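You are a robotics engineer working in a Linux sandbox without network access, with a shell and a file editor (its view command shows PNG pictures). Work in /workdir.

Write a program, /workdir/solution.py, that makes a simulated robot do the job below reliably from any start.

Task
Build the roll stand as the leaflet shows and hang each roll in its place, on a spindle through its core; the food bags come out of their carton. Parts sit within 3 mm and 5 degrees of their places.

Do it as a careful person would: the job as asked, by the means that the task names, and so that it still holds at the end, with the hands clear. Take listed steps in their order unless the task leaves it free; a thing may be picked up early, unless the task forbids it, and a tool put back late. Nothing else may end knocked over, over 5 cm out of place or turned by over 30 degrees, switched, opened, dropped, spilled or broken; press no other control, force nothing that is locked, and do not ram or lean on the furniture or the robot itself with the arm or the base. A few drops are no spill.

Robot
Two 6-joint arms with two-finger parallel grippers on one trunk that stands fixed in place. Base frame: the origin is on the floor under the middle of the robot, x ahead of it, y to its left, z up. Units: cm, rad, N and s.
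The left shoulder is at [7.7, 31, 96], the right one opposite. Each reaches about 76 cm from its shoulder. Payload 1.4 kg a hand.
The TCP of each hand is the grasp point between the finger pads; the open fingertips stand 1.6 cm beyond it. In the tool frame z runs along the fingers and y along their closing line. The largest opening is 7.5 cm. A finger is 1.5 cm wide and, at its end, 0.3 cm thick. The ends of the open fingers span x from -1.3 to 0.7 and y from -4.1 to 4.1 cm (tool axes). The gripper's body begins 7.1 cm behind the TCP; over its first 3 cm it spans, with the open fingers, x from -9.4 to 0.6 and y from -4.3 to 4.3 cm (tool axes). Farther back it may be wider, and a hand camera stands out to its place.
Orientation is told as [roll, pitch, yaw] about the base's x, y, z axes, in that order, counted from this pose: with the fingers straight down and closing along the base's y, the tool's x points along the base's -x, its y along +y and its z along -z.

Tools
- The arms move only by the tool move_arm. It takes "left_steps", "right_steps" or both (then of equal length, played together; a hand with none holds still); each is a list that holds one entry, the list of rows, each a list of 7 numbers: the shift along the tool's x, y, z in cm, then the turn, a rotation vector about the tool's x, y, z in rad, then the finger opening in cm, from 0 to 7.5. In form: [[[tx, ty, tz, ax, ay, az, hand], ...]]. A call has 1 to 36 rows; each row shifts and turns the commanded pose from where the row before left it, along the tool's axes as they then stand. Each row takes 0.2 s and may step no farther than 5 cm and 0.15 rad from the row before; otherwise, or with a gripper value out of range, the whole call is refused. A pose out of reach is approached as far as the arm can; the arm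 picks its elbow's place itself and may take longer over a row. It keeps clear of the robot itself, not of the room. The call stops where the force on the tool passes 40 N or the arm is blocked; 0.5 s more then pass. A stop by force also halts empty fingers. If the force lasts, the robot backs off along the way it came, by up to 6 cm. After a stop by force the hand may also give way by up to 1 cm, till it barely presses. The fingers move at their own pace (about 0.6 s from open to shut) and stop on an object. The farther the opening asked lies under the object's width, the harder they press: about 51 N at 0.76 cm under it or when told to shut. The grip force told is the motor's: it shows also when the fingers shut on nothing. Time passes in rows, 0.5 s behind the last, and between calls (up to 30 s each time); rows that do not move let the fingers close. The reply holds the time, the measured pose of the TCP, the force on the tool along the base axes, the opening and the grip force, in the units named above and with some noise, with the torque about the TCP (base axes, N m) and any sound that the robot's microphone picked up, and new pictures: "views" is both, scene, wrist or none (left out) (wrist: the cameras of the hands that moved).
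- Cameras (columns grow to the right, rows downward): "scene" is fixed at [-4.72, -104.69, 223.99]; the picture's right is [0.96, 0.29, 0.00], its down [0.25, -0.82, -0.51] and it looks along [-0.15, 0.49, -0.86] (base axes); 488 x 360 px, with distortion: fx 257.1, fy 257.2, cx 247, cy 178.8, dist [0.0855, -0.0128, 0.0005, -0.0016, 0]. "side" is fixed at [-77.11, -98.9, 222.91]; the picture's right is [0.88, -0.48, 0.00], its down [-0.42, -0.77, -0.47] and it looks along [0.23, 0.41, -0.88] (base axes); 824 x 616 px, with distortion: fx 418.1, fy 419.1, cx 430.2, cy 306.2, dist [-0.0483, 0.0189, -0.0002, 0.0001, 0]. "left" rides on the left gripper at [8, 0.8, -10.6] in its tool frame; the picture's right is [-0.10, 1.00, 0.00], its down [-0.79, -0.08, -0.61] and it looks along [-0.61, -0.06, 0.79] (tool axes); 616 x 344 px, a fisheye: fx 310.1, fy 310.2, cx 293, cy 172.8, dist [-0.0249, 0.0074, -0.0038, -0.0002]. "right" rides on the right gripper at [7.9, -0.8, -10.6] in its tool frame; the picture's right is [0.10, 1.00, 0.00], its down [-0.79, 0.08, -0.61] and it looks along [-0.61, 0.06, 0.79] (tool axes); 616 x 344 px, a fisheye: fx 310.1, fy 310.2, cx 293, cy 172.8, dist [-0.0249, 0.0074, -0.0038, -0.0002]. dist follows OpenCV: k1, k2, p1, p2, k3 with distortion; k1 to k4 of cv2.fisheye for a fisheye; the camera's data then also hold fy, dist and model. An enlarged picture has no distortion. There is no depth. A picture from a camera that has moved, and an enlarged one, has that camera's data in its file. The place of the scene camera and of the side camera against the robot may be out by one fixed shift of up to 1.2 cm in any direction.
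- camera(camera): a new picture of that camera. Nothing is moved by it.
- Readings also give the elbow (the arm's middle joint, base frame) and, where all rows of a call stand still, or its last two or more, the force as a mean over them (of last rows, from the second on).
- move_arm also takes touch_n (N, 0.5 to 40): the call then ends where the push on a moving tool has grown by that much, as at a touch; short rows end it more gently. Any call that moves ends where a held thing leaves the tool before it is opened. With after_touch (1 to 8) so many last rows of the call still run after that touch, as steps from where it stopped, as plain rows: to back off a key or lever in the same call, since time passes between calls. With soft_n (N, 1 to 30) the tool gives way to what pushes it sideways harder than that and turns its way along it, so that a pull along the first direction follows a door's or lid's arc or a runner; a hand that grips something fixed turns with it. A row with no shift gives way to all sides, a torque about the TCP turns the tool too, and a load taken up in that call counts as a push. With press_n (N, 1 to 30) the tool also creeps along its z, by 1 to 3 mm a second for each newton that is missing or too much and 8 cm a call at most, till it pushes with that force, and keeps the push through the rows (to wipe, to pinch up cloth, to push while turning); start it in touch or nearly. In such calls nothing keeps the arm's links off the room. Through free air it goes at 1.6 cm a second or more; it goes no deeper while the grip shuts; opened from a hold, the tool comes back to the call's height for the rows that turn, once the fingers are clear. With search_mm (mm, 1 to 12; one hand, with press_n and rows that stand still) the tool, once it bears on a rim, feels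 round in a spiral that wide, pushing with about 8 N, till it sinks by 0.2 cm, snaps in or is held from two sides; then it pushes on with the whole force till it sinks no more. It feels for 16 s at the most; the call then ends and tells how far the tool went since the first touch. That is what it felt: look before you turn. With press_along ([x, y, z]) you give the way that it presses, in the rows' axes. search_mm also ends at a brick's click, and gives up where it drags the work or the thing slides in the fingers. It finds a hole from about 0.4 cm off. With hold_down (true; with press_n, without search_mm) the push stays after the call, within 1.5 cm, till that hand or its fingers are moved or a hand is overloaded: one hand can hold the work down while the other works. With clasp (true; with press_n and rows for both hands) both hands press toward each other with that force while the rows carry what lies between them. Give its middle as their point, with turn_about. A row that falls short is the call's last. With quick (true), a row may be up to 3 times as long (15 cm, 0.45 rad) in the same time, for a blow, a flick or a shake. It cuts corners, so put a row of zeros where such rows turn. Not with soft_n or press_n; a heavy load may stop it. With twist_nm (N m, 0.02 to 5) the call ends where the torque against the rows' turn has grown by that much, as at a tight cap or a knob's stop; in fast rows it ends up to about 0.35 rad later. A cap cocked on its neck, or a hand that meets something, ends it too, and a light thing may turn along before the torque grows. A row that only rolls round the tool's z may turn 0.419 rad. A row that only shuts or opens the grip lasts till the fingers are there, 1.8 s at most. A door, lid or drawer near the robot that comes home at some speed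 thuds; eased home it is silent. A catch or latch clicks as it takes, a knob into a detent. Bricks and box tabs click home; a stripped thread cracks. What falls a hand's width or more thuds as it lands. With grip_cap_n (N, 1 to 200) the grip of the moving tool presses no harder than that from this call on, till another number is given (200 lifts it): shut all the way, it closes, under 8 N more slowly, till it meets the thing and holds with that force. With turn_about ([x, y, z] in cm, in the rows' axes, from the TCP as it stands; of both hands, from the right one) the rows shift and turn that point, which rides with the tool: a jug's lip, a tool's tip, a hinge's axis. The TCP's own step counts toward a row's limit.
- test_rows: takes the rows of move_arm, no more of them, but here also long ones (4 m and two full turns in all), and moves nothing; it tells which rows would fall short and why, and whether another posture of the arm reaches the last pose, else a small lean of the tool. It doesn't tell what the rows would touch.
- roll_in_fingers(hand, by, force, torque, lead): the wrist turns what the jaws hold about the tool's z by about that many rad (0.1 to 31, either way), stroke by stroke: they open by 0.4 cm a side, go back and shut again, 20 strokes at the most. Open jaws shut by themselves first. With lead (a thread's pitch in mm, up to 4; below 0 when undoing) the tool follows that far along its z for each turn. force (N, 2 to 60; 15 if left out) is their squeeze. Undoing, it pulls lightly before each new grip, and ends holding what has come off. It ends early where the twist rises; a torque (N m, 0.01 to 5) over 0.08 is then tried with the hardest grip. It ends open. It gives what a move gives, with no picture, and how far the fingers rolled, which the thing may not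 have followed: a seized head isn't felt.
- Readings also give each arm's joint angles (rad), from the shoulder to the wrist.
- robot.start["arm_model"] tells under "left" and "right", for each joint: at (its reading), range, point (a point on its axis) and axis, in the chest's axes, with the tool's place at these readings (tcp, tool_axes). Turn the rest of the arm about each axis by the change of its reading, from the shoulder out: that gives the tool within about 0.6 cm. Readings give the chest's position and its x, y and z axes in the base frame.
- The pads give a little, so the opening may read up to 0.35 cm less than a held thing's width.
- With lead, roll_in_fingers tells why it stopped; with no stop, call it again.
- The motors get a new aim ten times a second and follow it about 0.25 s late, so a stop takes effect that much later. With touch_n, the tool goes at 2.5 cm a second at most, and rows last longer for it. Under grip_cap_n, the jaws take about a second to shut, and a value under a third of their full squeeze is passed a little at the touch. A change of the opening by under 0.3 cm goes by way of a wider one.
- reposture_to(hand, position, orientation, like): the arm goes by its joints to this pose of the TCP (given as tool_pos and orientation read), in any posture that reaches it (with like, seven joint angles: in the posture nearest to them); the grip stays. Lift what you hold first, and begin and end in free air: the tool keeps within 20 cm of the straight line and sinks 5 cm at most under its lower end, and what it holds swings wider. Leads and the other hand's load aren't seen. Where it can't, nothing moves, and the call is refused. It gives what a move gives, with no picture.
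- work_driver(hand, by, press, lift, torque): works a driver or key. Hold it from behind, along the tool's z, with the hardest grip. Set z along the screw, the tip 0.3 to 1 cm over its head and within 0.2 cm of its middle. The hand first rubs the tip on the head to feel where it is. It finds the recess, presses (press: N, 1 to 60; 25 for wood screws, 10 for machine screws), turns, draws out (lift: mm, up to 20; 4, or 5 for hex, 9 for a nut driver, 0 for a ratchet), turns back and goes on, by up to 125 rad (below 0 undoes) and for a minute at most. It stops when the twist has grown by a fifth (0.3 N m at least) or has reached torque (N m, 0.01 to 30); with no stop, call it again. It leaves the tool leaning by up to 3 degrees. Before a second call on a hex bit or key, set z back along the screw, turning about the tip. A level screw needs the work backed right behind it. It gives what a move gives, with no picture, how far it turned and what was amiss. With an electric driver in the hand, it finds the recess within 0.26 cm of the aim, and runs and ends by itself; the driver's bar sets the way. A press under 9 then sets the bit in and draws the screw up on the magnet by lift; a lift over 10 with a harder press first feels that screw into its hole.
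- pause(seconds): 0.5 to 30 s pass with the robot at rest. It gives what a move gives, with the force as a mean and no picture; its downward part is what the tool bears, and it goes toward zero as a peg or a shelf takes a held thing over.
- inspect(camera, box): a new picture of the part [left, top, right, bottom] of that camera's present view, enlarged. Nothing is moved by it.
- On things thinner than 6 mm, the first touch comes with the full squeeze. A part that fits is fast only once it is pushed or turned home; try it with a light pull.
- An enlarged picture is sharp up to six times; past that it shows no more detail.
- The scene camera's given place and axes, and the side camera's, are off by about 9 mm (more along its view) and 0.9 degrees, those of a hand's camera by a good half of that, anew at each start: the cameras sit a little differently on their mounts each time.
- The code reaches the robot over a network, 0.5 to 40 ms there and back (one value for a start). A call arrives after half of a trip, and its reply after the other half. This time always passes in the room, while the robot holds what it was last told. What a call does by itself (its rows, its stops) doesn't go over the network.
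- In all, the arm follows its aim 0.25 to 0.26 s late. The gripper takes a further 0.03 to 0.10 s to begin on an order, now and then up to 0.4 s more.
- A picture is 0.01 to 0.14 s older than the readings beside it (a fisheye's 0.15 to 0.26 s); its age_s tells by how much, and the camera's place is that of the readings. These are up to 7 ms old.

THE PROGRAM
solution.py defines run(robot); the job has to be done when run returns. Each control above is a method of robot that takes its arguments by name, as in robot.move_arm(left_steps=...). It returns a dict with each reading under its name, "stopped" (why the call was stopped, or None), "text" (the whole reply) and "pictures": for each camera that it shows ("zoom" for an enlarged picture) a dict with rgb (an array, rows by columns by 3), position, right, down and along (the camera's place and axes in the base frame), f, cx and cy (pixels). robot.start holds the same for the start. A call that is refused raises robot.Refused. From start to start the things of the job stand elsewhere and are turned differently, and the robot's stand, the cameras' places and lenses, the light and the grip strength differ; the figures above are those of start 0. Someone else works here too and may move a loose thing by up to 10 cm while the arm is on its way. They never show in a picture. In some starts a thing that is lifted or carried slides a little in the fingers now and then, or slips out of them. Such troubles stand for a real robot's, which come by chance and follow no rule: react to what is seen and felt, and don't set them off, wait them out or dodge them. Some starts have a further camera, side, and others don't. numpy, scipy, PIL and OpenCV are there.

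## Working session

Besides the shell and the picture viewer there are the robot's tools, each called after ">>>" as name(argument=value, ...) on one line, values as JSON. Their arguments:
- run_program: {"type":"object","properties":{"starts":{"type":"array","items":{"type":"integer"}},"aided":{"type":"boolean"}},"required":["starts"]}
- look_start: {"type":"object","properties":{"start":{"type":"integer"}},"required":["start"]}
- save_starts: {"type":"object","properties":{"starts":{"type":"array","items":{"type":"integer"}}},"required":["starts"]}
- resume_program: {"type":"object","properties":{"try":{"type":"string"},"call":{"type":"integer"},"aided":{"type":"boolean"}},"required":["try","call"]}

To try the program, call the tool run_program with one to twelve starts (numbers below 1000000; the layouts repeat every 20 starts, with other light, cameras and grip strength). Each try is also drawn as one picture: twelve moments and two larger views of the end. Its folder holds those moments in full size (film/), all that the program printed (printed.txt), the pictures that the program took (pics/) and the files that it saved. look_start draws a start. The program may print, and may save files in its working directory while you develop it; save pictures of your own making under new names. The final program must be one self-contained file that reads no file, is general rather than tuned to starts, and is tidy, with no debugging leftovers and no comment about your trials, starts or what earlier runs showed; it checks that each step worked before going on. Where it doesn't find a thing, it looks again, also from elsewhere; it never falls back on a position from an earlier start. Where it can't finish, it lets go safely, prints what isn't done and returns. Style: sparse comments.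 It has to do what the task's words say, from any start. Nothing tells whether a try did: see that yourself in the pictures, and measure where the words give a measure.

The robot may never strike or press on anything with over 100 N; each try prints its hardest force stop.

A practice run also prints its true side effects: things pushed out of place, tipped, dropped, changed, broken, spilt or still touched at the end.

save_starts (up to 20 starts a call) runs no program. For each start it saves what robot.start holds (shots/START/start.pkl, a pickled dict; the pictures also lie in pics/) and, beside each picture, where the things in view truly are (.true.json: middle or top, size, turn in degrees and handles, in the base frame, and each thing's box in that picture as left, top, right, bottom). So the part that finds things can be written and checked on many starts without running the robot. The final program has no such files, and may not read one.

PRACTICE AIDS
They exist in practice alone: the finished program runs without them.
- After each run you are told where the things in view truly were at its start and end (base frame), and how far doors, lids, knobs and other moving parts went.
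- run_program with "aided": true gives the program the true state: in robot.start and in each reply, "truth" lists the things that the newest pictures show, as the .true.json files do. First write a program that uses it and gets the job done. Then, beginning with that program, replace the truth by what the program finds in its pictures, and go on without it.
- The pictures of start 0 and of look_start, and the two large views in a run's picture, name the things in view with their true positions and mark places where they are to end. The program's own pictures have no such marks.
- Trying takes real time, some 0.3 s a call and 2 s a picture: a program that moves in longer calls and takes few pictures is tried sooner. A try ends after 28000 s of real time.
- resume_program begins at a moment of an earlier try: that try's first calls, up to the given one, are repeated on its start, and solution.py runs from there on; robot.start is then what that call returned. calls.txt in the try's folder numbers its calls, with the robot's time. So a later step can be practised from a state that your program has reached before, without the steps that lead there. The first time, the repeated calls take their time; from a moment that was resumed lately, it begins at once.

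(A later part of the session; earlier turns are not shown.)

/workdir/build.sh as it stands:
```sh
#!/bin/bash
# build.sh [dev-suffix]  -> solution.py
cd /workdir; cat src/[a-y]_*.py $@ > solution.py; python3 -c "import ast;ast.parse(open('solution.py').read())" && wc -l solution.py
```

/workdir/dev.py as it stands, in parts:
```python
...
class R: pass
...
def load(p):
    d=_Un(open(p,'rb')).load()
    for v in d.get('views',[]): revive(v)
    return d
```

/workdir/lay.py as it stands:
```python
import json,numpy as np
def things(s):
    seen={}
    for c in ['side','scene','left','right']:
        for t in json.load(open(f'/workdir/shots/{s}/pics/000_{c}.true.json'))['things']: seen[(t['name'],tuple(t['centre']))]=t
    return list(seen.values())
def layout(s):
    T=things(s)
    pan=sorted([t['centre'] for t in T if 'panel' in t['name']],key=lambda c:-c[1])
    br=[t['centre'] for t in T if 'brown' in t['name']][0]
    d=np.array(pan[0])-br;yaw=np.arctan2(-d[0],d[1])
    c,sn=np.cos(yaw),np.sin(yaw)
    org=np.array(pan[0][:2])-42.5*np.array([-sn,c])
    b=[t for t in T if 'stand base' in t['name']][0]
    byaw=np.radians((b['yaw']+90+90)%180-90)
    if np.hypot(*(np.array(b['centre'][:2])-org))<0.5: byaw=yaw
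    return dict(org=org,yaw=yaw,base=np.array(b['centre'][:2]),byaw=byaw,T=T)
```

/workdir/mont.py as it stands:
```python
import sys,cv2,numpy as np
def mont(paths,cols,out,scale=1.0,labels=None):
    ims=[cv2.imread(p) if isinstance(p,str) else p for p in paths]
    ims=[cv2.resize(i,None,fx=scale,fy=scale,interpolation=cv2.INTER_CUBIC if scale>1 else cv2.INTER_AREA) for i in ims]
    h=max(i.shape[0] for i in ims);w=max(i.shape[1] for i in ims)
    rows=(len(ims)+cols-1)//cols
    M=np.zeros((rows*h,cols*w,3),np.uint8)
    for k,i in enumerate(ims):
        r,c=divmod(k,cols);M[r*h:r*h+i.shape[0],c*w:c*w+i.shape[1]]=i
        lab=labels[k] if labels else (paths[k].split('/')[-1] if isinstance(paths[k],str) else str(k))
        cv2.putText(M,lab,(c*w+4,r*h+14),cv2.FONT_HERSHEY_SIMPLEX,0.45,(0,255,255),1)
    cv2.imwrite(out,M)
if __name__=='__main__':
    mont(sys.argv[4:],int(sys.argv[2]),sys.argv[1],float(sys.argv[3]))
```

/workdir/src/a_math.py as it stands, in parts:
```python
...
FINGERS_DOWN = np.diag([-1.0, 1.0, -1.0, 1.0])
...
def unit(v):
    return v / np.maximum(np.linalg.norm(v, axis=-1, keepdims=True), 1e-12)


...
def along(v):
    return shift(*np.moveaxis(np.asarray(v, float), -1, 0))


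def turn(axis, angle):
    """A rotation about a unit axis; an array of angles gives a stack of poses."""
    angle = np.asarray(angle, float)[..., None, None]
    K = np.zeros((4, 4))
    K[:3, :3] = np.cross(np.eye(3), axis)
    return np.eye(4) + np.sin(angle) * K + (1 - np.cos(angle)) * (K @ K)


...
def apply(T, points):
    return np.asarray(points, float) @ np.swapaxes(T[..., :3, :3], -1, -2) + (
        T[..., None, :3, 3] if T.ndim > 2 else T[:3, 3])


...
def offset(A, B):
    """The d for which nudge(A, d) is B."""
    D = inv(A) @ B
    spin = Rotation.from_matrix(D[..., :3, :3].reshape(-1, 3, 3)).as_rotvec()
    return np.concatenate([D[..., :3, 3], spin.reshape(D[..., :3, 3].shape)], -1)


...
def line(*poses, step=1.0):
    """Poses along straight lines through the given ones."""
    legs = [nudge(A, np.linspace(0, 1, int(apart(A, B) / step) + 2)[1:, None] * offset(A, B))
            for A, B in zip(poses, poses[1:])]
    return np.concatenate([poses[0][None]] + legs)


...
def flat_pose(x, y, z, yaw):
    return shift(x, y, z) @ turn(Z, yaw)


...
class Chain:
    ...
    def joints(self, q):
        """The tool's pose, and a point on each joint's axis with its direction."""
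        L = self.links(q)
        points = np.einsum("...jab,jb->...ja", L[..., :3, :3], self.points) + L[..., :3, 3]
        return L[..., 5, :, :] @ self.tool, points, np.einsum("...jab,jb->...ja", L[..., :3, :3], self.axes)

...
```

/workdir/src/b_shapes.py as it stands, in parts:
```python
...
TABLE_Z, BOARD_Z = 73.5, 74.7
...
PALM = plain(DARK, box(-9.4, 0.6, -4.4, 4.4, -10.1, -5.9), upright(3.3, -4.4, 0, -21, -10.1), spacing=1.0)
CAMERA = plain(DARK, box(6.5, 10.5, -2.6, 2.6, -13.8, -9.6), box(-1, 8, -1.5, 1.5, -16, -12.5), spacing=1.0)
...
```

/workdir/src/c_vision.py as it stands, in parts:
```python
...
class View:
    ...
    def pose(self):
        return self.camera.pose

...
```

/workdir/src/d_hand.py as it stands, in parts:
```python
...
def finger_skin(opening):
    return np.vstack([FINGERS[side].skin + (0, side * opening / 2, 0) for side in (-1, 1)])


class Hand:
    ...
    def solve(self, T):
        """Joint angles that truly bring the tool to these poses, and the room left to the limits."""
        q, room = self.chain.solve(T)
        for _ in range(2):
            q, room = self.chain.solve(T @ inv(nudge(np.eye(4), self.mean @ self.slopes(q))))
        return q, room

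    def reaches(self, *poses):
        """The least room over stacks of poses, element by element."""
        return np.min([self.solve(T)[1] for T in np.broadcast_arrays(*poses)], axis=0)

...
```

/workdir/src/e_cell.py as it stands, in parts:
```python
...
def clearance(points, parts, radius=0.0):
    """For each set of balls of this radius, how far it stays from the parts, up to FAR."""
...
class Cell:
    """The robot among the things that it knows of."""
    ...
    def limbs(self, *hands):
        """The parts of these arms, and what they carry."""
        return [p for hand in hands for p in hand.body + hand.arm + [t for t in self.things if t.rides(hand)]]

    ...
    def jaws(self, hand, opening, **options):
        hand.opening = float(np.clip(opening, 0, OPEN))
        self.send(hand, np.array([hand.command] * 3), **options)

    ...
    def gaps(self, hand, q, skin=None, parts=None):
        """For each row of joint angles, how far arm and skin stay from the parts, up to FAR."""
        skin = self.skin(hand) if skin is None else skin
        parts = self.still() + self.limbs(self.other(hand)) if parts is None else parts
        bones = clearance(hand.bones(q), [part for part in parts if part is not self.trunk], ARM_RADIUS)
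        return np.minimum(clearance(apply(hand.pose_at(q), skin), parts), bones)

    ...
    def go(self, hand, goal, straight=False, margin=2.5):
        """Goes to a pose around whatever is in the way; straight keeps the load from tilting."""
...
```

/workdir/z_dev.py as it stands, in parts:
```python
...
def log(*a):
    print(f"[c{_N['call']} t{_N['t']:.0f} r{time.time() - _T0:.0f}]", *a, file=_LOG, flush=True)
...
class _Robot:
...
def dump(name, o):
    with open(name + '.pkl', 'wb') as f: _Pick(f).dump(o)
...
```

```bash
cd /workdir && cut -c1-190 runs/013_start3/log.txt | awk '/fill/{f=1} f' | head -150
```

```text
[c13 t37 r48] fill panel panel 
[c13 t37 r48] take left panel [-4.7   0.    5.37][180.   34.4 180. ] 
[c13 t37 r48] close_on left panel [-4.7   0.    5.37][180.   34.4 180. ] 1.20 
[c13 t37 r48] jaws left 7.50 
[c14 t42 r50]     -> w 7.49
[c14 t42 r50] go left [46.07 40.62 86.87][-180.    34.4 -179. ] 
[c15 t45 r52]     ->  off [-0.04  0.22 -0.02][-0.1  0.3 -0.1] F [2.5 0.3 1.4] w 7.49
[c15 t45 r52] settle left [46.07 40.62 85.87][-180.    34.4 -179. ] 0.50 
[c15 t45 r52] slide left [46.07 40.62 85.87][-180.    34.4 -179. ] 
[c16 t46 r52]     ->  off [ 0.11 -0.15  0.3 ][-0.  -0.1 -0.1] F [ 0.2 -0.1  1.7] w 7.49
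[c16 t46 r52]     ->  off [ 0.11 -0.15  0.3 ][-0.  -0.1 -0.1] F [ 0.2 -0.1  1.7] w 7.49
[c16 t46 r52] recheck . . 
[c17 t47 r54]  fit32 0.4s all [(711, 0.99)]
[c17 t47 r54]     left moved [-0.29 -0.2   0.31][ 0.9 -0.2 -0.2] sd [0.05 0.02 0.04][0.1 0.1 0.1] 
[c17 t47 r54]     base moved [ 0.03  0.09 -0.06][-0.1 -0.1 -0.2] sd [0.09 0.08 0.04][0.1 0.1 0.3] [(86, 1.0), (23, 0.99)]
[c17 t47 r54]     panel moved [-0.04  0.01 -0.  ][ 0.  -0.  -0.1] sd [0.14 0.04 0.05][0.2 0.2 0.2] [(68, 0.97), (24, 0.96)]
[c17 t47 r54]     -> True
[c17 t47 r54] jaws left 2.20 
[c18 t49 r56]     -> w 2.18
[c18 t49 r56] settle left [46.02 40.64 85.06][ 180.    34.4 -179.1] 0.25 
[c18 t49 r56] slide left [46.02 40.64 85.06][ 180.    34.4 -179.1] 
[c19 t50 r56]     ->  off [ 0.05 -0.1  -0.01][-0.1 -0.1 -0.1] F [ 0.8 -0.4  0.9] w 2.18
[c19 t50 r56]     ->  off [ 0.05 -0.1  -0.01][-0.1 -0.1 -0.1] F [ 0.8 -0.4  0.9] w 2.18
[c19 t50 r56] slide left [46.02 40.64 80.51][ 180.    34.4 -179.1] {'touch_n': 22}
[c20 t52 r58]     ->  off [ 0.08  0.02 -0.02][ 0.2 -0.   0.2] F [-0.4  0.2  1.7] w 2.18
[c20 t52 r58] settle left [46.02 40.64 80.36][ 180.    34.4 -179.1] 0.20 5 
[c20 t52 r58]     ->  off [0.08 0.02 0.13][ 0.2 -0.   0.2] F [-0.4  0.2  1.7] w 2.18
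[c20 t52 r58] jaws left 0 {'grip_cap_n': 200}
[c21 t54 r60]     -> w 0.98
[c21 t54 r60] slide left [46.11 40.78 83.96][ 179.7   34.6 -179.1] {'touch_n': 30}
[c22 t56 r63]     ->  off [-0.98 -0.06 -0.92][-0.3  2.3  0.2] F [ 0.5 -0.4 -3.1] w 0.98
[c22 t56 r63] insert left panel 
[c22 t56 r63] go left [46.99 -9.2  85.96][-180.    34.6 -179. ] {'straight': True}
[c22 t56 r63] park right 
[c24 t69 r78]     ->  off [-0.32 -0.15 -0.57][-0.5  1.1 -0.4] F [-8.1 10.2 -3.1] w 0.98
[c24 t69 r78] watch right . {'span': '.', 'steep': '0.35'}
[c24 t69 r78] go right [ 55.35 -21.42  91.01][-160.8   49.8  -94. ] {'straight': False}
[c25 t74 r83]     ->  off [-0.05 -0.22  0.1 ][-0.2  0.2 -0.4] F [ 0.8 -0.4  2.8] w 7.51
[c25 t74 r83] align left panel [  0.  -11.2   1.4][0. 0. 0.] 4.40 . 
[c25 t74 r83] settle left [46.99 -9.2  85.96][-180.    34.6 -179. ] 0.40 14 
[c25 t74 r83] slide left [46.99 -9.2  85.96][-180.    34.6 -179. ] 
[c26 t75 r85]     ->  off [-0.09  0.01 -0.22][ 0.1  0.4 -0.1] F [-4.3  4.9 -2.2] w 0.98
[c26 t75 r85]     ->  off [-0.09  0.01 -0.22][ 0.1  0.4 -0.1] F [-4.3  4.9 -2.2] w 0.98
[c26 t75 r85] recheck . . 
[c27 t75 r88]  fit33 1.0s all [(598, 0.85), (407, 0.93)]
[c27 t75 r88]     left moved [ 0.75 -0.26  0.04][0.2 0.1 0. ] sd [0.06 0.07 0.05][0.1 0.1 0.1] 
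[c27 t75 r88]     right moved [ 0.41  0.03 -0.07][0.4 0.3 0.1] sd [0.07 0.09 0.08][0.2 0.1 0.1] 
[c27 t75 r88]     panel moved [-0.02  0.09  0.01][ 0.5 -0.1  0.3] sd [0.06 0.07 0.04][0.5 0.2 0.2] [(171, 0.97), (87, 0.98)]
[c27 t75 r88]     base moved [-0.06 -0.15  0.03][ 0.1 -0.2 -0.1] sd [0.07 0.08 0.04][0.1 0.1 0.3] [(336, 0.9), (57, 0.98)]
[c27 t75 r88]     carton moved [ 0.04  0.14 -0.04][-0.1 -0.   0.4] sd [0.09 0.1  0.05][0.2 0.2 0.4] [(46, 1.0), (10, 1.0)]
[c27 t75 r88]     silver moved [-0.03 -0.04  0.1 ][ 0.  -0.1 -0.1] sd [0.12 0.1  0.07][0.  0.4 0.4] [(62, 0.57), (11, 0.96)]
[c27 t75 r88]     brown moved [-0.06 -0.04  0.04][ 0.   0.1 -0.1] sd [0.07 0.06 0.04][0.  0.2 0.2] [(122, 0.91), (41, 0.96)]
[c27 t75 r88]     blue moved [ 0.01 -0.06  0.04][ 0.  -0.1 -0.1] sd [0.09 0.09 0.07][0.  0.3 0.3] [(90, 0.64), (33, 0.89)]
[c27 t75 r89]     -> True
[c27 t75 r89] settle left [46.91 -9.39 85.96][-179.4   34.7 -179.1] 0.40 14 
[c27 t75 r89] slide left [46.91 -9.39 85.96][-179.4   34.7 -179.1] 
[c28 t78 r91]     ->  off [-0.03 -0.06  0.1 ][-0.  -0.  -0.1] F [ 2.6 -3.7  0.8] w 0.98
[c28 t78 r91]     ->  off [-0.03 -0.06  0.1 ][-0.  -0.  -0.1] F [ 2.6 -3.7  0.8] w 0.98
[c28 t78 r91] recheck . . 
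[c29 t78 r94]  fit34 1.0s all [(565, 0.82), (401, 0.93)]
[c29 t78 r94]     left moved [ 0.11 -0.2  -0.04][0.1 0.  0.1] sd [0.04 0.05 0.04][0.1 0.1 0.1] 
[c29 t78 r94]     right moved [-0.03  0.03  0.02][-0.  0.  0.] sd [0.05 0.06 0.06][0.1 0.1 0.1] 
[c29 t78 r94]     panel moved [-0.06  0.02  0.01][ 0.2  0.1 -0. ] sd [0.06 0.07 0.04][0.5 0.2 0.2] [(161, 0.97), (85, 1.0)]
[c29 t78 r94]     base moved [0.01 0.01 0.01][-0.  -0.1 -0.1] sd [0.06 0.06 0.03][0.1 0.1 0.3] [(356, 0.89), (60, 0.99)]
[c29 t78 r94]     carton moved [0.06 0.08 0.  ][-0.  -0.1  0.1] sd [0.1  0.1  0.05][0.2 0.2 0.4] [(31, 1.0), (10, 1.0)]
[c29 t78 r94]     silver moved [0.02 0.06 0.02][0. 0. 0.] sd [0.13 0.1  0.07][0.  0.4 0.4] [(61, 0.56), (8, 0.95)]
[c29 t78 r94]     brown moved [0.02 0.03 0.02][0. 0. 0.] sd [0.06 0.04 0.04][0.  0.2 0.2] [(110, 0.89), (30, 1.0)]
[c29 t78 r94]     blue moved [0.05 0.03 0.  ][ 0.  -0.1  0.1] sd [0.08 0.09 0.07][0.  0.3 0.3] [(84, 0.58), (28, 0.74)]
[c29 t78 r94]     -> True
[c29 t78 r94] align left panel [  0.  -11.2   1.4][0. 0. 0.] 1.90 . 
[c29 t78 r94] settle left [46.95 -9.37 83.46][-179.2   34.9 -179. ] 0.12 14 
[c29 t78 r94] slide left [46.95 -9.37 83.46][-179.2   34.9 -179. ] 
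[c30 t81 r97]     ->  off [ 0.19 -0.11  0.54][-0.1 -0.3 -0. ] F [ 1.1 -1.7 -0.5] w 0.98
[c30 t81 r97] slide left [46.95 -9.37 83.46][-179.2   34.9 -179. ] 
[c31 t82 r98]     ->  off [-0.01  0.04 -0.29][0.2 0.1 0.2] F [ 1.5 -2.  -1.6] w 0.98
[c31 t82 r98] slide left [46.95 -9.37 83.46][-179.2   34.9 -179. ] 
[c32 t83 r100]     ->  off [-0.13 -0.02 -0.27][ 0.1  0.1 -0.2] F [ 4.9 -5.9 -4.3] w 0.98
[c32 t83 r100] slide left [46.95 -9.37 83.46][-179.2   34.9 -179. ] 
[c33 t84 r101]     ->  off [-0.04  0.09 -0.12][0.2 0.2 0. ] F [-1.6  2.2 -2.4] w 0.98
[c33 t84 r101] slide left [46.95 -9.37 83.46][-179.2   34.9 -179. ] 
[c34 t85 r102]     ->  off [-0.02 -0.09 -0.02][-0.1 -0.1 -0. ] F [-7.5  8.5 -2.2] w 0.98
[c34 t85 r102]     ->  off [-0.02 -0.09 -0.02][-0.1 -0.1 -0. ] F [-7.5  8.5 -2.2] w 0.98
[c34 t85 r102] recheck . . 
[c35 t86 r105]  fit35 1.0s all [(550, 0.87), (347, 0.92)]
[c35 t86 r105]     left moved [-0.04  0.07  0.06][-0.1  0.1 -0. ] sd [0.04 0.05 0.03][0.1 0.1 0.1] 
[c35 t86 r105]     right moved [-0. -0. -0.][-0. -0.  0.] sd [0.04 0.05 0.05][0.1 0.1 0.1] 
[c35 t86 r105]     panel moved [ 0.09  0.   -0.01][-0.  -0.2  0.1] sd [0.05 0.05 0.03][0.3 0.2 0.2] [(127, 0.97), (87, 0.97)]
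[c35 t86 r105]     base moved [0.03 0.01 0.01][-0. -0. -0.] sd [0.06 0.05 0.03][0.1 0.1 0.2] [(279, 0.9), (61, 0.95)]
[c35 t86 r105]     carton moved [-0.02 -0.01 -0.01][-0. -0. -0.] sd [0.11 0.11 0.04][0.2 0.2 0.5] [(45, 1.0), (12, 1.0)]
[c35 t86 r105]     silver moved [-0.02 -0.02  0.01][ 0.  0. -0.] sd [0.13 0.11 0.07][0.  0.4 0.5] [(28, 0.9), (8, 0.75)]
[c35 t86 r105]     brown moved [ 0.01 -0.02  0.01][ 0.   0.1 -0.1] sd [0.04 0.04 0.03][0.  0.2 0.2] [(126, 0.88), (47, 0.98)]
[c35 t86 r105]     blue moved [-0.01 -0.06 -0.04][ 0.  -0.1  0.1] sd [0.07 0.09 0.07][0.  0.3 0.3] [(73, 0.54), (35, 0.88)]
[c35 t86 r105]     -> True
[c35 t86 r105] slide left [46.92 -9.35 81.35][-179.2   34.8 -179.1] {'free': False, 'touch_n': 22}
[c36 t88 r107]    reply None ['left hand out of reach, approached as far as the arm can: row 3 (row 3: the arm would meet the other arm; short by 0.7 cm and 0.0 rad)']
[c36 t88 r107]     -> out of reach off [ 0.17 -0.13  1.52][-0.5 -0.4  0. ] F [-2.1  2.6  0.7] w 0.98
[c36 t88 r107] recheck . . 
[c37 t89 r111]  fit36 1.0s all [(540, 0.86), (399, 0.93)]
[c37 t89 r111]     left moved [-0.02 -0.03 -0.06][ 0.1 -0.   0. ] sd [0.03 0.04 0.03][0.1 0.1 0.1] 
[c37 t89 r111]     right moved [-0.   -0.01 -0.01][-0. -0. -0.] sd [0.04 0.05 0.04][0.1 0.1 0.1] 
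[c37 t89 r111]     panel moved [-0.03 -0.05  0.01][-0.2  0.1 -0.1] sd [0.05 0.06 0.03][0.5 0.1 0.2] [(170, 0.97), (82, 0.96)]
[c37 t89 r111]     base moved [-0.02 -0.07  0.01][ 0.  -0.   0.1] sd [0.07 0.05 0.03][0.1 0.1 0.2] [(267, 0.91), (59, 0.98)]
[c37 t89 r111]     carton moved [-0.    0.02 -0.02][-0. -0. -0.] sd [0.12 0.12 0.04][0.2 0.2 0.5] [(41, 1.0), (9, 1.0)]
[c37 t89 r111]     silver moved [-0.01 -0.01 -0.03][-0.   0.1 -0. ] sd [0.14 0.12 0.06][0.  0.4 0.5] [(31, 0.93), (10, 0.85)]
[c37 t89 r111]     brown moved [-0.    0.03 -0.02][ 0. -0. -0.] sd [0.04 0.04 0.03][0.  0.2 0.2] [(122, 0.86), (45, 0.95)]
[c37 t89 r111]     blue moved [ 0.02 -0.01 -0.02][0.  0.1 0.1] sd [0.07 0.09 0.06][0.  0.3 0.3] [(90, 0.6), (33, 0.89)]
[c37 t89 r111]     -> True
[c37 t89 r111] slide left [47.07 -9.5  83.96][-178.5   35.2 -178.8] 
[c38 t91 r115]     ->  off [ 0.41 -0.26 -0.13][-0.6 -0.7  0.3] F [ 0.1 -0.5 -2.7] w 0.98
[c38 t91 r115] align left panel [  0.  -11.2   1.4][0. 0. 0.] 4.40 . 
[c38 t91 r115] settle left [46.9  -9.41 85.98][-179.5   34.9 -179.1] 0.40 14 
[c38 t91 r115] slide left [46.9  -9.41 85.98][-179.5   34.9 -179.1] 
[c39 t92 r116]     ->  off [ 0.27 -0.06  0.1 ][-0.4 -0.7  0.3] F [-7.6  7.6 -4.2] w 0.98
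[c39 t92 r116] slide left [46.9  -9.41 85.98][-179.5   34.9 -179.1] 
[c40 t93 r116]     ->  off [0.12 0.03 0.09][ 0.2 -0.3  0.1] F [-0.9  2.  -1.5] w 0.98
[c40 t93 r116]     ->  off [0.12 0.03 0.09][ 0.2 -0.3  0.1] F [-0.9  2.  -1.5] w 0.98
[c40 t93 r116] recheck . . 
[c41 t94 r120]  fit37 1.0s all [(563, 0.85), (407, 0.93)]
[c41 t94 r120]     left moved [-0.05  0.07  0.07][-0.1 -0.  -0. ] sd [0.04 0.04 0.04][0.1 0.1 0.1] 
[c41 t94 r120]     right moved [0.03 0.03 0.  ][ 0.   0.1 -0. ] sd [0.04 0.05 0.04][0.1 0.1 0.1] 
[c41 t94 r120]     panel moved [0.01 0.07 0.  ][0.4 0.1 0.2] sd [0.06 0.07 0.03][0.5 0.2 0.2] [(166, 0.97), (83, 0.98)]
[c41 t94 r120]     base moved [-0.02  0.02 -0.01][-0.   0.  -0.1] sd [0.06 0.07 0.04][0.1 0.1 0.3] [(348, 0.92), (64, 0.98)]
[c41 t94 r120]     carton moved [-0.01 -0.03  0.  ][-0. -0. -0.] sd [0.12 0.12 0.04][0.2 0.2 0.5] [(29, 1.0), (9, 1.0)]
[c41 t94 r120]     silver moved [-0.04  0.03  0.01][ 0.  -0.  -0.1] sd [0.15 0.12 0.08][0.  0.4 0.5] [(60, 0.59), (9, 0.94)]
[c41 t94 r120]     brown moved [-0.   -0.04  0.  ][ 0.  0. -0.] sd [0.05 0.04 0.03][0.  0.2 0.2] [(108, 0.89), (30, 1.0)]
[c41 t94 r120]     blue moved [-0.01 -0.04 -0.01][ 0.  -0.2  0. ] sd [0.07 0.09 0.07][0.  0.3 0.3] [(80, 0.64), (24, 0.92)]
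[c41 t94 r120]     -> True
[c41 t94 r120] align left panel [  0.  -11.2   1.4][0. 0. 0.] 1.90 . 
[c41 t94 r120] settle left [46.87 -9.4  83.48][-179.    34.9 -179.1] 0.12 14 
[c41 t94 r120] slide left [46.87 -9.4  83.48][-179.    34.9 -179.1] 
[c42 t97 r123]     ->  off [-0.01  0.03 -0.  ][ 0.2 -0.  -0.1] F [ 10.  -11.7  -2.3] w 0.98
[c42 t97 r123]     ->  off [-0.01  0.03 -0.  ][ 0.2 -0.  -0.1] F [ 10.  -11.7  -2.3] w 0.98
[c42 t97 r123] recheck . . 
[c43 t98 r126]  fit38 1.0s all [(547, 0.86), (442, 0.9)]
[c43 t98 r126]     left moved [-0.01  0.02  0.04][-0.  0.  0.] sd [0.03 0.04 0.03][0.1 0.1 0.1] 
[c43 t98 r126]     right moved [ 0.   -0.   -0.01][-0.  0. -0.] sd [0.04 0.05 0.04][0.1 0.1 0.1] 
[c43 t98 r126]     panel moved [ 0.02  0.01 -0.  ][ 0.  -0.1 -0. ] sd [0.05 0.05 0.03][0.3 0.1 0.2] [(164, 0.96), (84, 0.94)]
[c43 t98 r126]     base moved [0.01 0.04 0.01][-0. -0.  0.] sd [0.06 0.06 0.03][0.1 0.1 0.2] [(314, 0.88), (60, 0.98)]
[c43 t98 r126]     carton moved [-0.02 -0.01 -0.01][-0. -0. -0.] sd [0.13 0.13 0.04][0.2 0.2 0.6] [(44, 1.0), (10, 1.0)]
[c43 t98 r126]     silver moved [-0.   -0.01  0.02][-0.  0. -0.] sd [0.15 0.13 0.07][0.  0.4 0.6] [(30, 0.93), (8, 0.83)]
[c43 t98 r126]     brown moved [-0.01 -0.01 -0.  ][0. 0. 0.] sd [0.04 0.04 0.03][0.  0.2 0.2] [(124, 0.87), (46, 0.98)]
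[c43 t98 r126]     blue moved [-0.   -0.03 -0.01][0.  0.1 0.1] sd [0.07 0.09 0.06][0.  0.3 0.3] [(94, 0.59), (36, 0.89)]
[c43 t98 r127]     -> True
[c43 t98 r127] settle left [46.87 -9.36 83.49][-178.9   34.8 -179. ] 0.12 14 
[c43 t98 r127] slide left [46.87 -9.36 83.49][-178.9   34.8 -179. ] 
[c44 t100 r129]     ->  off [-0.04  0.11 -0.27][0.1 0.2 0.1] F [ 1.1 -0.6 -2.9] w 0.98
[c44 t100 r129] slide left [46.87 -9.36 83.49][-178.9   34.8 -179. ] 
[c45 t101 r130]     ->  off [-0.05 -0.08  0.06][-0.2 -0.2 -0.2] F [ 2.  -1.6 -2.5] w 0.98
[c45 t101 r130] slide left [46.87 -9.36 83.49][-178.9   34.8 -179. ] 
[c46 t102 r131]     ->  off [ 0.02  0.16 -0.  ][-0.1  0.2  0. ] F [-1.5  0.9 -2.1] w 0.98
```

View /workdir/runs/013_start1/film.png

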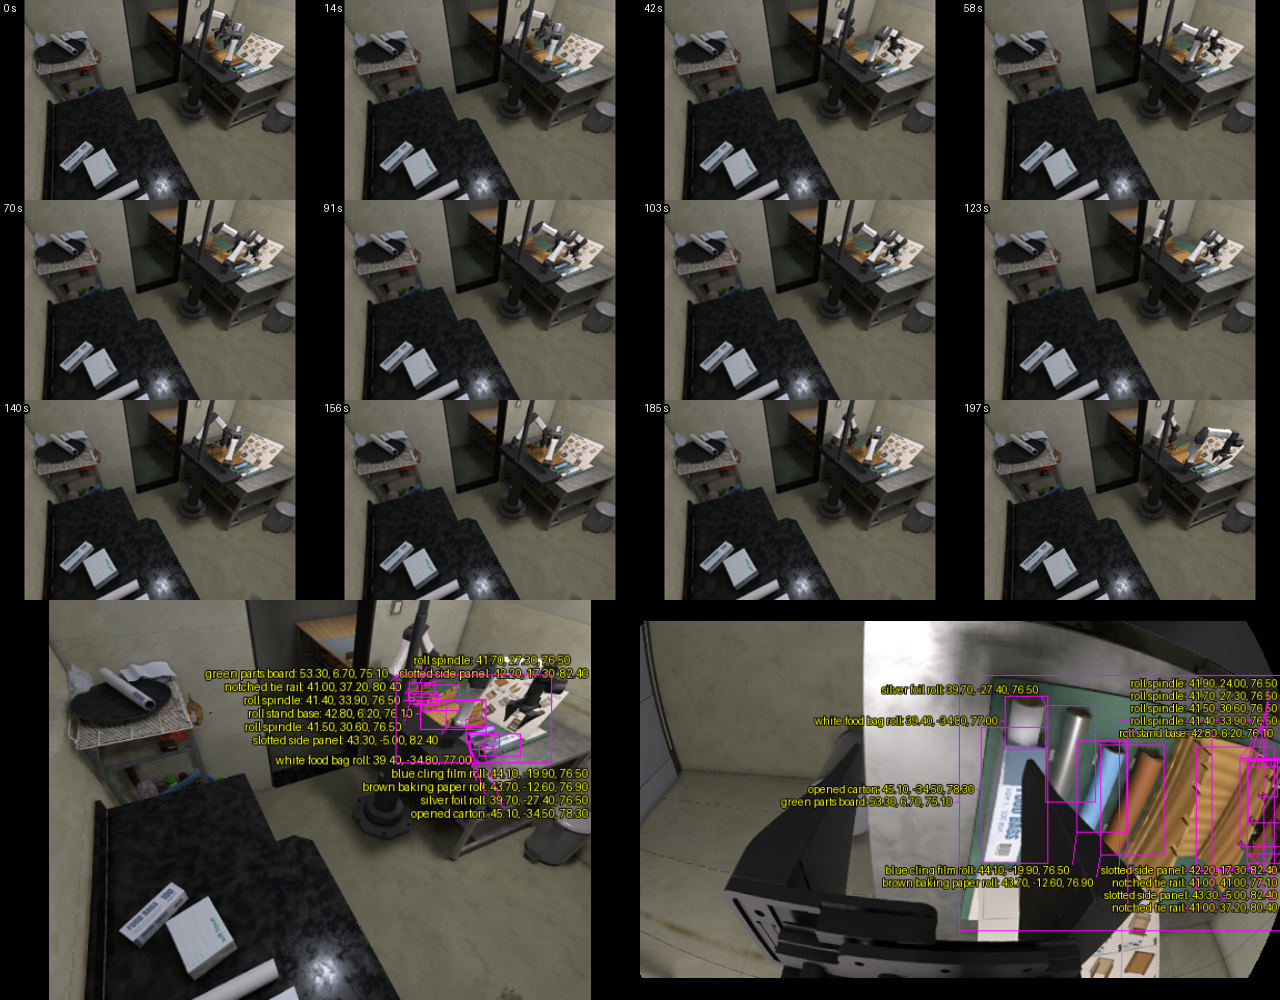

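```bash
cd /workdir && grep -h "reply" runs/013_start*/log.txt | cut -c1-330; tail -32 runs/013_start1/log.txt | head -12 | cut -c1-200; cat > t_gap.py <<'E'
from dev import *
d=load('runs/013_start3/fit036.pkl')
L,Rh=[m for m in d['doubts'] if isinstance(m,Hand)]
def segs(h):
    T,p,a=h.chain.joints(h.q);return np.vstack([p,T[:3,3]]),T
(a,Ta),(b,Tb)=segs(L),segs(Rh);print(a,b,sep='\n')
def pts(a): return [np.linspace(a[i],a[i+1],20) for i in range(len(a)-1)]
print(np.array([[cdist(x,y).min() for y in pts(b)] for x in pts(a)]))
for n,s in (('fing',finger_skin(1)),('palm',PALM.skin),('cam',CAMERA.skin)):
    print(n,[round(cdist(apply(Ta,s),apply(Tb,t)).min(),1) for t in (finger_skin(7.5),PALM.skin,CAMERA.skin)],[round(cdist(apply(Ta,s),y).min(),1) for y in pts(b)])
E
python3 t_gap.py
```

```text
[c109 t195 r294]    reply None ['right hand out of reach, approached as far as the arm can: row 26 (row 26: joint 4 at its end (1 is at the shoulder); short by 1.3 cm and 0.035 rad)']
[c110 t196 r296]    reply None ['right hand out of reach, approached as far as the arm can: row 1 (row 1: joint 4 at its end (1 is at the shoulder); short by 0.4 cm and 0.017 rad)']
[c111 t197 r297]    reply None ['right hand out of reach, approached as far as the arm can: row 1 (row 1: joint 4 at its end (1 is at the shoulder); short by 0.4 cm and 0.017 rad)']
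[c36 t88 r107]    reply None ['left hand out of reach, approached as far as the arm can: row 3 (row 3: the arm would meet the other arm; short by 0.7 cm and 0.0 rad)']
[c64 t125 r170]    reply None ['left hand out of reach, approached as far as the arm can: row 3 (row 3: the arm would meet the other arm; short by 0.5 cm and 0.0 rad)']
    ~~~~~~~~~^^^^^^^^^^^^^^^^^^^^^^^^^^^^^^^^^^^^^^^^^^^^^
  File "solution.py", line 1718, in g
    try: r = f(self, *a, **k)
             ~^^^^^^^^^^^^^^^
  File "solution.py", line 1646, in fill
    self.insert(hand, seat)
    ~~~~~~~~~~~^^^^^^^^^^^^
  File "solution.py", line 1735, in _i
    _ins(self,hand,seat);dump('cell_'+seat.label.replace(' ','_'),dict(cell=self))
    ~~~~^^^^^^^^^^^^^^^^
  File "solution.py", line 1718, in g
    try: r = f(self, *a, **k)
[[  5.99  29.99  91.92]
 [  7.36  28.53  96.01]
 [ 23.27  11.58 108.53]
 [ 40.44  -6.69 105.73]
 [ 45.   -11.55 100.64]
 [ 44.52  -8.9   96.08]
 [ 48.22  -8.87  82.76]]
[[  5.99 -30.01  91.92]
 [  7.99 -29.98  96.01]
 [ 21.7  -29.87 118.57]
 [ 45.73 -29.64 110.89]
 [ 53.11 -29.57 106.92]
 [ 51.21 -27.14 102.62]
 [ 56.4  -20.84  91.47]]
[[58.51 58.51 64.22 71.25 71.17 69.74]
 [46.03 42.   42.39 47.   48.11 48.05]
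 [40.9  32.43 23.89 24.11 23.32 23.15]
 [41.07 32.43 20.81 20.35 16.9  15.65]
 [41.61 34.5  20.81 20.35 16.9  15.65]
 [42.18 37.6  25.51 24.77 20.49 15.73]]
fing [np.float64(6.4), np.float64(9.3), np.float64(17.7)] [np.float64(41.0), np.float64(39.1), np.float64(25.5), np.float64(22.1), np.float64(17.7), np.float64(9.9)]
palm [np.float64(5.0), np.float64(6.3), np.float64(15.6)] [np.float64(35.8), np.float64(29.5), np.float64(19.7), np.float64(19.7), np.float64(15.3), np.float64(8.6)]
cam [np.float64(11.0), np.float64(12.7), np.float64(20.5)] [np.float64(31.0), np.float64(30.3), np.float64(24.6), np.float64(24.5), np.float64(20.9), np.float64(17.7)]
```

View /workdir/runs/013_start3/fit036.jpg

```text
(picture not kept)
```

```bash
cd /workdir && cat > z_coll.py <<'E'
def run(robot):
    c=Cell(_Robot(robot));c.board.place=flat_pose(47,0,BOARD_Z,0);L,Rh=c.hands;out=[]
    rng=np.random.default_rng(int(robot.start['right_tool_pos'][0]*100))
    for k in range(4):
        while True:
            T=flat_pose(rng.uniform(32,44),rng.uniform(-14,-4),rng.uniform(97,102),rng.uniform(-1.2,2.2))@turn(X,rng.uniform(-.3,.3))@turn(Y,rng.uniform(-.8,.2))@FINGERS_DOWN
            if Rh.reaches(T)>0.12: break
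        try: c.go(Rh,T)
        except Trouble as e: log(e);continue
        if k%2: c.jaws(Rh,3.5);c.jaws(L,1.2)
        else: c.jaws(Rh,7.5);c.jaws(L,7.5)
        n=0
        for _ in range(4000):
            O=turn(Z,rng.uniform(-2.6,1.4))@turn(X,rng.uniform(-.5,.5))@turn(Y,rng.uniform(-1.0,.3))@FINGERS_DOWN
            d=unit(np.array([rng.uniform(-1,1),rng.uniform(.1,1),rng.uniform(-.5,.4)]))
            P=along(Rh.pose[:3,3]+rng.normal(0,2,3)+d*np.arange(34,2,-1.0)[:,None])@O
            if L.reaches(P).min()<0.03: continue
            if c.gaps(L,L.solve(line(L.pose,P[0],step=3))[0],parts=c.limbs(Rh)).min()<7: continue
            st=offset(np.concatenate([L.command[None],P[:-1]]),P)
            try: r=c.robot.test_rows(left_steps=[np.c_[st,np.full(len(st),L.opening)].tolist()])
            except Exception as e: log('ref',e);n+=1;continue
            out.append(dict(P=P,R=Rh.reading,qr=Rh.q,wl=L.width,wr=Rh.width,text=r['text']));n+=1
            if n>=45:break
    pickle.dump(out,open('coll.pkl','wb'));print(len(out),out[0]['text'][:600])
E
./build.sh z_dev.py z_coll.py
```

```text
1752 solution.py
```

>>> run_program(starts=[0,3])

```text
start 0: the program ran to its end; ended at 33 s after 192 calls; force stops 0; side effects: none; picture: runs/014_start0/film.png
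truly, at the start (base frame, cm): roll stand base middle [55.5, 0.2, 76.1], turned -90.0 degrees; slotted side panel middle [55.3, 42.7, 80.9], turned 0.0 degrees; notched tie rail middle [55.3, 35.1, 77.1], turned 0.0 degrees; slotted side panel middle [55.3, 38.9, 80.9], turned 0.0 degrees; notched tie rail middle [55.4, 31.3, 77.1], turned 0.0 degrees; roll spindle middle [55.4, 28.0, 76.5], turned 0.0 degrees; white food bag roll middle [50.2, -40.6, 77.0], turned 0.0 degrees; roll spindle middle [55.4, 24.7, 76.5], turned 0.0 degrees; blue cling film roll middle [55.7, -25.9, 76.5], turned 0.0 degrees; roll spindle middle [55.4, 21.4, 76.5], turned 0.0 degrees; brown baking paper roll middle [55.6, -18.6, 76.9], turned 0.0 degrees; roll spindle middle [55.4, 18.1, 76.5], turned 0.0 degrees; silver foil roll middle [55.7, -33.2, 76.5], turned 0.0 degrees; opened carton middle [56.0, -40.5, 78.3], turned -90.0 degrees
truly, at the end (base frame, cm): roll stand base middle [55.5, 0.2, 76.1], turned -90.0 degrees; slotted side panel middle [55.3, 42.7, 80.9], turned 0.0 degrees; notched tie rail middle [55.3, 35.1, 77.1], turned 0.0 degrees; slotted side panel middle [55.3, 38.9, 80.9], turned 0.0 degrees; notched tie rail middle [55.4, 31.3, 77.1], turned 0.0 degrees; roll spindle middle [55.4, 28.0, 76.5], turned 0.0 degrees; white food bag roll middle [50.2, -40.6, 77.0], turned 0.0 degrees; roll spindle middle [55.4, 24.7, 76.5], turned 0.0 degrees; blue cling film roll middle [55.7, -25.9, 76.5], turned 0.0 degrees; roll spindle middle [55.4, 21.4, 76.5], turned 0.0 degrees; brown baking paper roll middle [55.6, -18.6, 76.9], turned 0.0 degrees; roll spindle middle [55.4, 18.1, 76.5], turned 0.0 degrees; silver foil roll middle [55.7, -33.2, 76.5], turned 0.0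 degrees; green parts board middle [66.0, 0.2, 75.1], turned -90.0 degrees; opened carton middle [56.0, -40.5, 78.3], turned -90.0 degrees
180 left hand would fall short: row 1, 2, 3, 4, 23, 24, 25, 26, 27, 28, 29, 30, 31, 32 (row 1: the arm would meet the robot's body; short by 3.9 cm and 0.052 rad; no clear posture reaches the last pose from here; it does with the tool turned by [-0.506, 0.052, -0.105] rad about the base axes)

start 3: the program ran to its end; ended at 28 s after 192 calls; force stops 0; side effects: none; picture: runs/014_start3/film.png
truly, at the start (base frame, cm): roll stand base middle [51.7, 2.3, 76.1], turned -88.0 degrees; slotted side panel middle [49.9, 44.8, 80.9], turned 2.0 degrees; notched tie rail middle [50.2, 37.2, 77.1], turned 2.0 degrees; slotted side panel middle [50.1, 41.0, 80.9], turned 2.0 degrees; notched tie rail middle [50.4, 33.4, 77.1], turned 2.0 degrees; roll spindle middle [50.5, 30.1, 76.5], turned 2.0 degrees; white food bag roll middle [48.0, -38.6, 77.0], turned 2.0 degrees; roll spindle middle [50.7, 26.8, 76.5], turned 2.0 degrees; blue cling film roll middle [52.8, -23.7, 76.5], turned 2.0 degrees; roll spindle middle [50.8, 23.5, 76.5], turned 2.0 degrees; brown baking paper roll middle [52.5, -16.4, 76.9], turned 2.0 degrees; roll spindle middle [51.0, 20.2, 76.5], turned 2.0 degrees; silver foil roll middle [53.1, -31.0, 76.5], turned 2.0 degrees; opened carton middle [53.7, -38.3, 78.3], turned -88.0 degrees; green parts board middle [62.2, 2.8, 75.1], turned -88.0 degrees
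truly, at the end (base frame, cm): roll stand base middle [51.7, 2.3, 76.1], turned -88.0 degrees; slotted side panel middle [49.9, 44.8, 80.9], turned 2.0 degrees; notched tie rail middle [50.2, 37.2, 77.1], turned 2.0 degrees; slotted side panel middle [50.1, 41.0, 80.9], turned 2.0 degrees; notched tie rail middle [50.4, 33.4, 77.1], turned 2.0 degrees; roll spindle middle [50.5, 30.1, 76.5], turned 2.0 degrees; white food bag roll middle [48.0, -38.6, 77.0], turned 2.0 degrees; roll spindle middle [50.7, 26.8, 76.5], turned 2.0 degrees; blue cling film roll middle [52.8, -23.7, 76.5], turned 2.0 degrees; roll spindle middle [50.8, 23.5, 76.5], turned 2.0 degrees; brown baking paper roll middle [52.5, -16.4, 76.9], turned 2.0 degrees; roll spindle middle [51.0, 20.2, 76.5], turned 2.0 degrees; silver foil roll middle [53.1, -31.0, 76.5], turned 2.0 degrees; green parts board middle [62.2, 2.8, 75.1], turned -88.0 degrees; opened carton middle [53.7, -38.3, 78.3], turned -88.0 degrees
180 left hand would fall short: row 24, 25, 26, 27, 28, 29, 30, 31, 32 (row 24: the arm would meet the other arm; short by 1.0 cm and 0.0 rad; no clear posture reaches the last pose from here)
```

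```bash
cd /workdir && cat > t_coll.py <<'E'
from dev import *
import re,collections
r=R();r.start=pickle.load(open('shots/0/start.pkl','rb'));c=Cell(r);L,Rh=c.hands
D=[];body=[];why=collections.Counter()
for s in (0,3):
    for o in pickle.load(open(f'runs/014_start{s}/coll.pkl','rb')):
        m=re.search(r'row (\d+): (.*?); short by ([\d.]+) cm and ([\d.]+)',o['text'])
        if not m: why['none']+=1;continue
        k=int(m[1])-1;why[m[2]]+=1
        if k<2: continue
        P=o['P'];T=along(unit(P[0,:3,3]-P[1,:3,3])*float(m[3])*0.75)@P[k]
        (D if 'other arm' in m[2] else body if 'body' in m[2] else []).append((T,o['R'],o['wl'],o['wr']))
print(why,len(D),len(body))
pickle.dump((D,body),open('coll.pkl','wb'))
def groups(h,T,w):
    q=h.chain.solve(T)[0];p=h.chain.joints(q)[1]
    return dict(f=apply(T,finger_skin(w)),p=apply(T,PALM.skin),c=apply(T,CAMERA.skin),u=np.linspace(p[1],p[2],20),a=np.linspace(p[2],p[3],20),w=np.linspace(p[3],p[4],8))
res=collections.defaultdict(list)
for T,Rr,wl,wr in D:
    a,b=groups(L,T,wl),groups(Rh,Rr,wr)
    d={''.join(sorted(i+j)):9e9 for i in a for j in b}
    for i in a:
        for j in b: k=''.join(sorted(i+j));d[k]=min(d[k],cdist(a[i],b[j]).min()-4.5*((i in'uaw')+(j in 'uaw')))
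    k=min(d,key=d.get);res[k].append(d[k])
for k,v in res.items(): print(k,len(v),np.percentile(v,[0,10,50,90,100]))
for T,Rr,wl,wr in body:
    a=groups(L,T,wl);print({k:round(float(clearance(v[None],[c.trunk])[0]),1) for k,v in a.items() if k in 'fpc'},T[:3,3])
E
python3 t_coll.py
```

```text
Counter({'the arm would meet the other arm': 191, "the arm would meet the robot's body": 87, 'none': 70, 'joint 4 at its end (1 is at the shoulder)': 12}) 191 0
ff 27 [0.03 0.07 0.17 0.6  0.99]
af 3 [-0.19 -0.06  0.48  0.65  0.69]
pw 30 [-1.91 -1.14 -0.39  0.49  1.74]
ww 23 [-0.67 -0.34  0.08  1.16  1.28]
fw 35 [-1.65 -1.39 -0.01  1.74  1.91]
cf 10 [0.05 0.07 0.26 0.45 0.66]
pp 9 [0.1  0.11 0.31 0.93 0.96]
fp 23 [0.07 0.11 0.2  0.39 0.44]
cp 1 [0.16 0.16 0.16 0.16 0.16]
cw 27 [-4.06 -3.63 -2.07  0.06  0.56]
aw 1 [1.39 1.39 1.39 1.39 1.39]
cc 2 [0.18 0.18 0.2  0.22 0.22]
```

```bash
cd /workdir && sed -n 36,42p runs/013_start3/calls.txt | cut -c1-200; cat > z_coll2.py <<'E'
def run(robot):
    c=Cell(_Robot(robot)) if 'pictures' in robot.start and 'arm_model' in robot.start and 'left' in robot.start['pictures'] else None
    print(list(robot.start))
    T=np.eye(4);T[:3,:3]=Rotation.from_euler('xyz',robot.start['left_orientation']).as_matrix();T=T@FINGERS_DOWN
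    for v in ((0,0,-1),(0,0,1),(1,0,0),(-1,0,0),(0,1,0),(0,-1,0)):
        rows=[[*(T[:3,:3].T@np.array(v)*0.5),0,0,0,0]]*24
        print(v,robot.test_rows(left_steps=[rows])['text'][:210])
    rows=[[*(T[:3,:3].T@np.array((0,0,-1))*0.3),0,0,0,0]]*4
    r=robot.move_arm(left_steps=[rows]);print([l for l in r['text'].split('\n') if 'hand' in l or 'pos' in l])
E
./build.sh z_dev.py z_coll2.py
```

```text
36 88.4 s move_arm
37 89.1 s move_arm
38 91.3 s move_arm
39 92.4 s move_arm
40 93.4 s move_arm
41 94.1 s move_arm
42 97.0 s move_arm
1737 solution.py
```

>>> resume_program(try="013_start3", call=35)

```text
start 3: the program ran to its end; ended at 89 s after 7 calls; force stops 0; side effects: rs cheek1 is still touched; picture: runs/015_start3/film.png
truly, at the start (base frame, cm): roll stand base middle [51.7, 2.3, 76.1], turned -88.0 degrees; slotted side panel middle [49.9, 44.8, 80.9], turned 2.0 degrees; notched tie rail middle [50.2, 37.2, 77.1], turned 2.0 degrees; slotted side panel middle [50.1, 41.0, 80.9], turned 2.0 degrees; notched tie rail middle [50.4, 33.4, 77.1], turned 2.0 degrees; roll spindle middle [50.5, 30.1, 76.5], turned 2.0 degrees; white food bag roll middle [48.0, -38.6, 77.0], turned 2.0 degrees; roll spindle middle [50.7, 26.8, 76.5], turned 2.0 degrees; blue cling film roll middle [52.8, -23.7, 76.5], turned 2.0 degrees; roll spindle middle [50.8, 23.5, 76.5], turned 2.0 degrees; brown baking paper roll middle [52.5, -16.4, 76.9], turned 2.0 degrees; roll spindle middle [51.0, 20.2, 76.5], turned 2.0 degrees; silver foil roll middle [53.1, -31.0, 76.5], turned 2.0 degrees; opened carton middle [53.7, -38.3, 78.3], turned -88.0 degrees; green parts board middle [62.2, 2.8, 75.1], turned -88.0 degrees
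truly, at the end (base frame, cm): roll stand base middle [51.7, 2.3, 76.1], turned -88.0 degrees; slotted side panel middle [49.9, 44.8, 80.9], turned 2.0 degrees; notched tie rail middle [50.2, 37.2, 77.1], turned 2.0 degrees; slotted side panel middle [52.5, -9.1, 83.6], turned 2.0 degrees; notched tie rail middle [50.4, 33.4, 77.1], turned 2.0 degrees; roll spindle middle [50.5, 30.1, 76.5], turned 2.0 degrees; white food bag roll middle [48.0, -38.6, 77.0], turned 2.0 degrees; roll spindle middle [50.7, 26.8, 76.5], turned 2.0 degrees; blue cling film roll middle [52.8, -23.7, 76.5], turned 2.0 degrees; roll spindle middle [50.8, 23.5, 76.5], turned 2.0 degrees; brown baking paper roll middle [52.5, -16.4, 76.9], turned 2.0 degrees; roll spindle middle [51.0, 20.2, 76.5], turned 2.0 degrees; silver foil roll middle [53.1, -31.0, 76.5], turned 2.0 degrees; green parts board middle [62.2, 2.8, 75.1], turned -88.0 degrees; opened carton middle [53.7, -38.3, 78.3], turned -88.0 degrees; roll stand leaflet middle [81.0, -18.4, 88.0], turned -88.0 degrees
['stopped', 'text', 't', 'left_tool_pos', 'left_orientation', 'left_force', 'left_mean force', 'left_moment', 'left_width', 'left_grip_force', 'left_joint angles', 'left_elbow', 'right_tool_pos', 'right_orientation', 'right_force', 'right_mean force', 'right_moment', 'right_width', 'right_grip_force', 'right_joint angles', 'right_elbow', "left joints allow a turn about the tool's z of", "right joints allow a turn about the tool's z of", 'chest position', 'chest axes', 'pictures', 'arm_model']
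(0, 0, -1) left hand would fall short: row 5, 6, 7, 8, 9, 10, 11, 12, 13, 14, 15, 16, 17, 18, 19, 20, 21, 22, 23, 24 (row 5: the arm would meet the other arm; short by 0.4 cm and 0.0 rad; another posture of the arm reache
(0, 0, 1) left hand would fall short: row 18, 20, 22, 24 (row 18: the arm can't take that pose from this posture; short by 0.6 cm and 0.0 rad; no clear posture reaches the last pose from here; it does with the tool turne
(1, 0, 0) left hand would fall short: row 8, 9, 10, 11, 12, 13, 14, 16, 18, 19, 20, 21, 22, 24 (row 8: the arm is stretched; short by 0.7 cm and 0.0 rad; no clear posture reaches the last pose from here; it does with the
(-1, 0, 0) every row is in reach
(0, 1, 0) every row is in reach
(0, -1, 0) left hand would fall short: row 7, 8, 9, 10, 11, 12, 13, 14, 15, 16, 17, 18, 19, 20, 21, 22, 24 (row 7: the arm can't take that pose from this posture; short by 0.6 cm and 0.0 rad; no clear posture reaches the 
['left_tool_pos: [48.33, -9.03, 82.98]', 'right_tool_pos: [56.39, -20.85, 91.47]', 'chest position: [-0.01, -0.01, 96.01]']
```

```bash
cd /workdir && cat > z_coll2.py <<'E'
def run(robot):
    def Rm(h):
        T=np.eye(4);T[:3,:3]=Rotation.from_euler('xyz',robot.start[h+'_orientation']).as_matrix();return (T@FINGERS_DOWN)[:3,:3]
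    def test(v=(0,0,-1),pre=(0,0,0)):
        rows=[[*(Rm('left').T@np.array(pre)),0,0,0,0]]+[[*(Rm('left').T@np.array(v)*0.5),0,0,0,0]]*24
        print(pre,robot.test_rows(left_steps=[rows])['text'][28:260])
    print(robot.start['left_joint angles'],robot.start['left_tool_pos'])
    test();test(pre=(0,2,0));test(pre=(0,5,0));test(pre=(-3,0,0))
    for v in((0,-1,0),(0,-1,1)):
        r=robot.move_arm(right_steps=[[[*(Rm('right').T@np.array(v)*1.),0,0,0,7.5]]*3]);print(r['right_tool_pos']);test()
E
./build.sh z_dev.py z_coll2.py
```

```text
1738 solution.py
```

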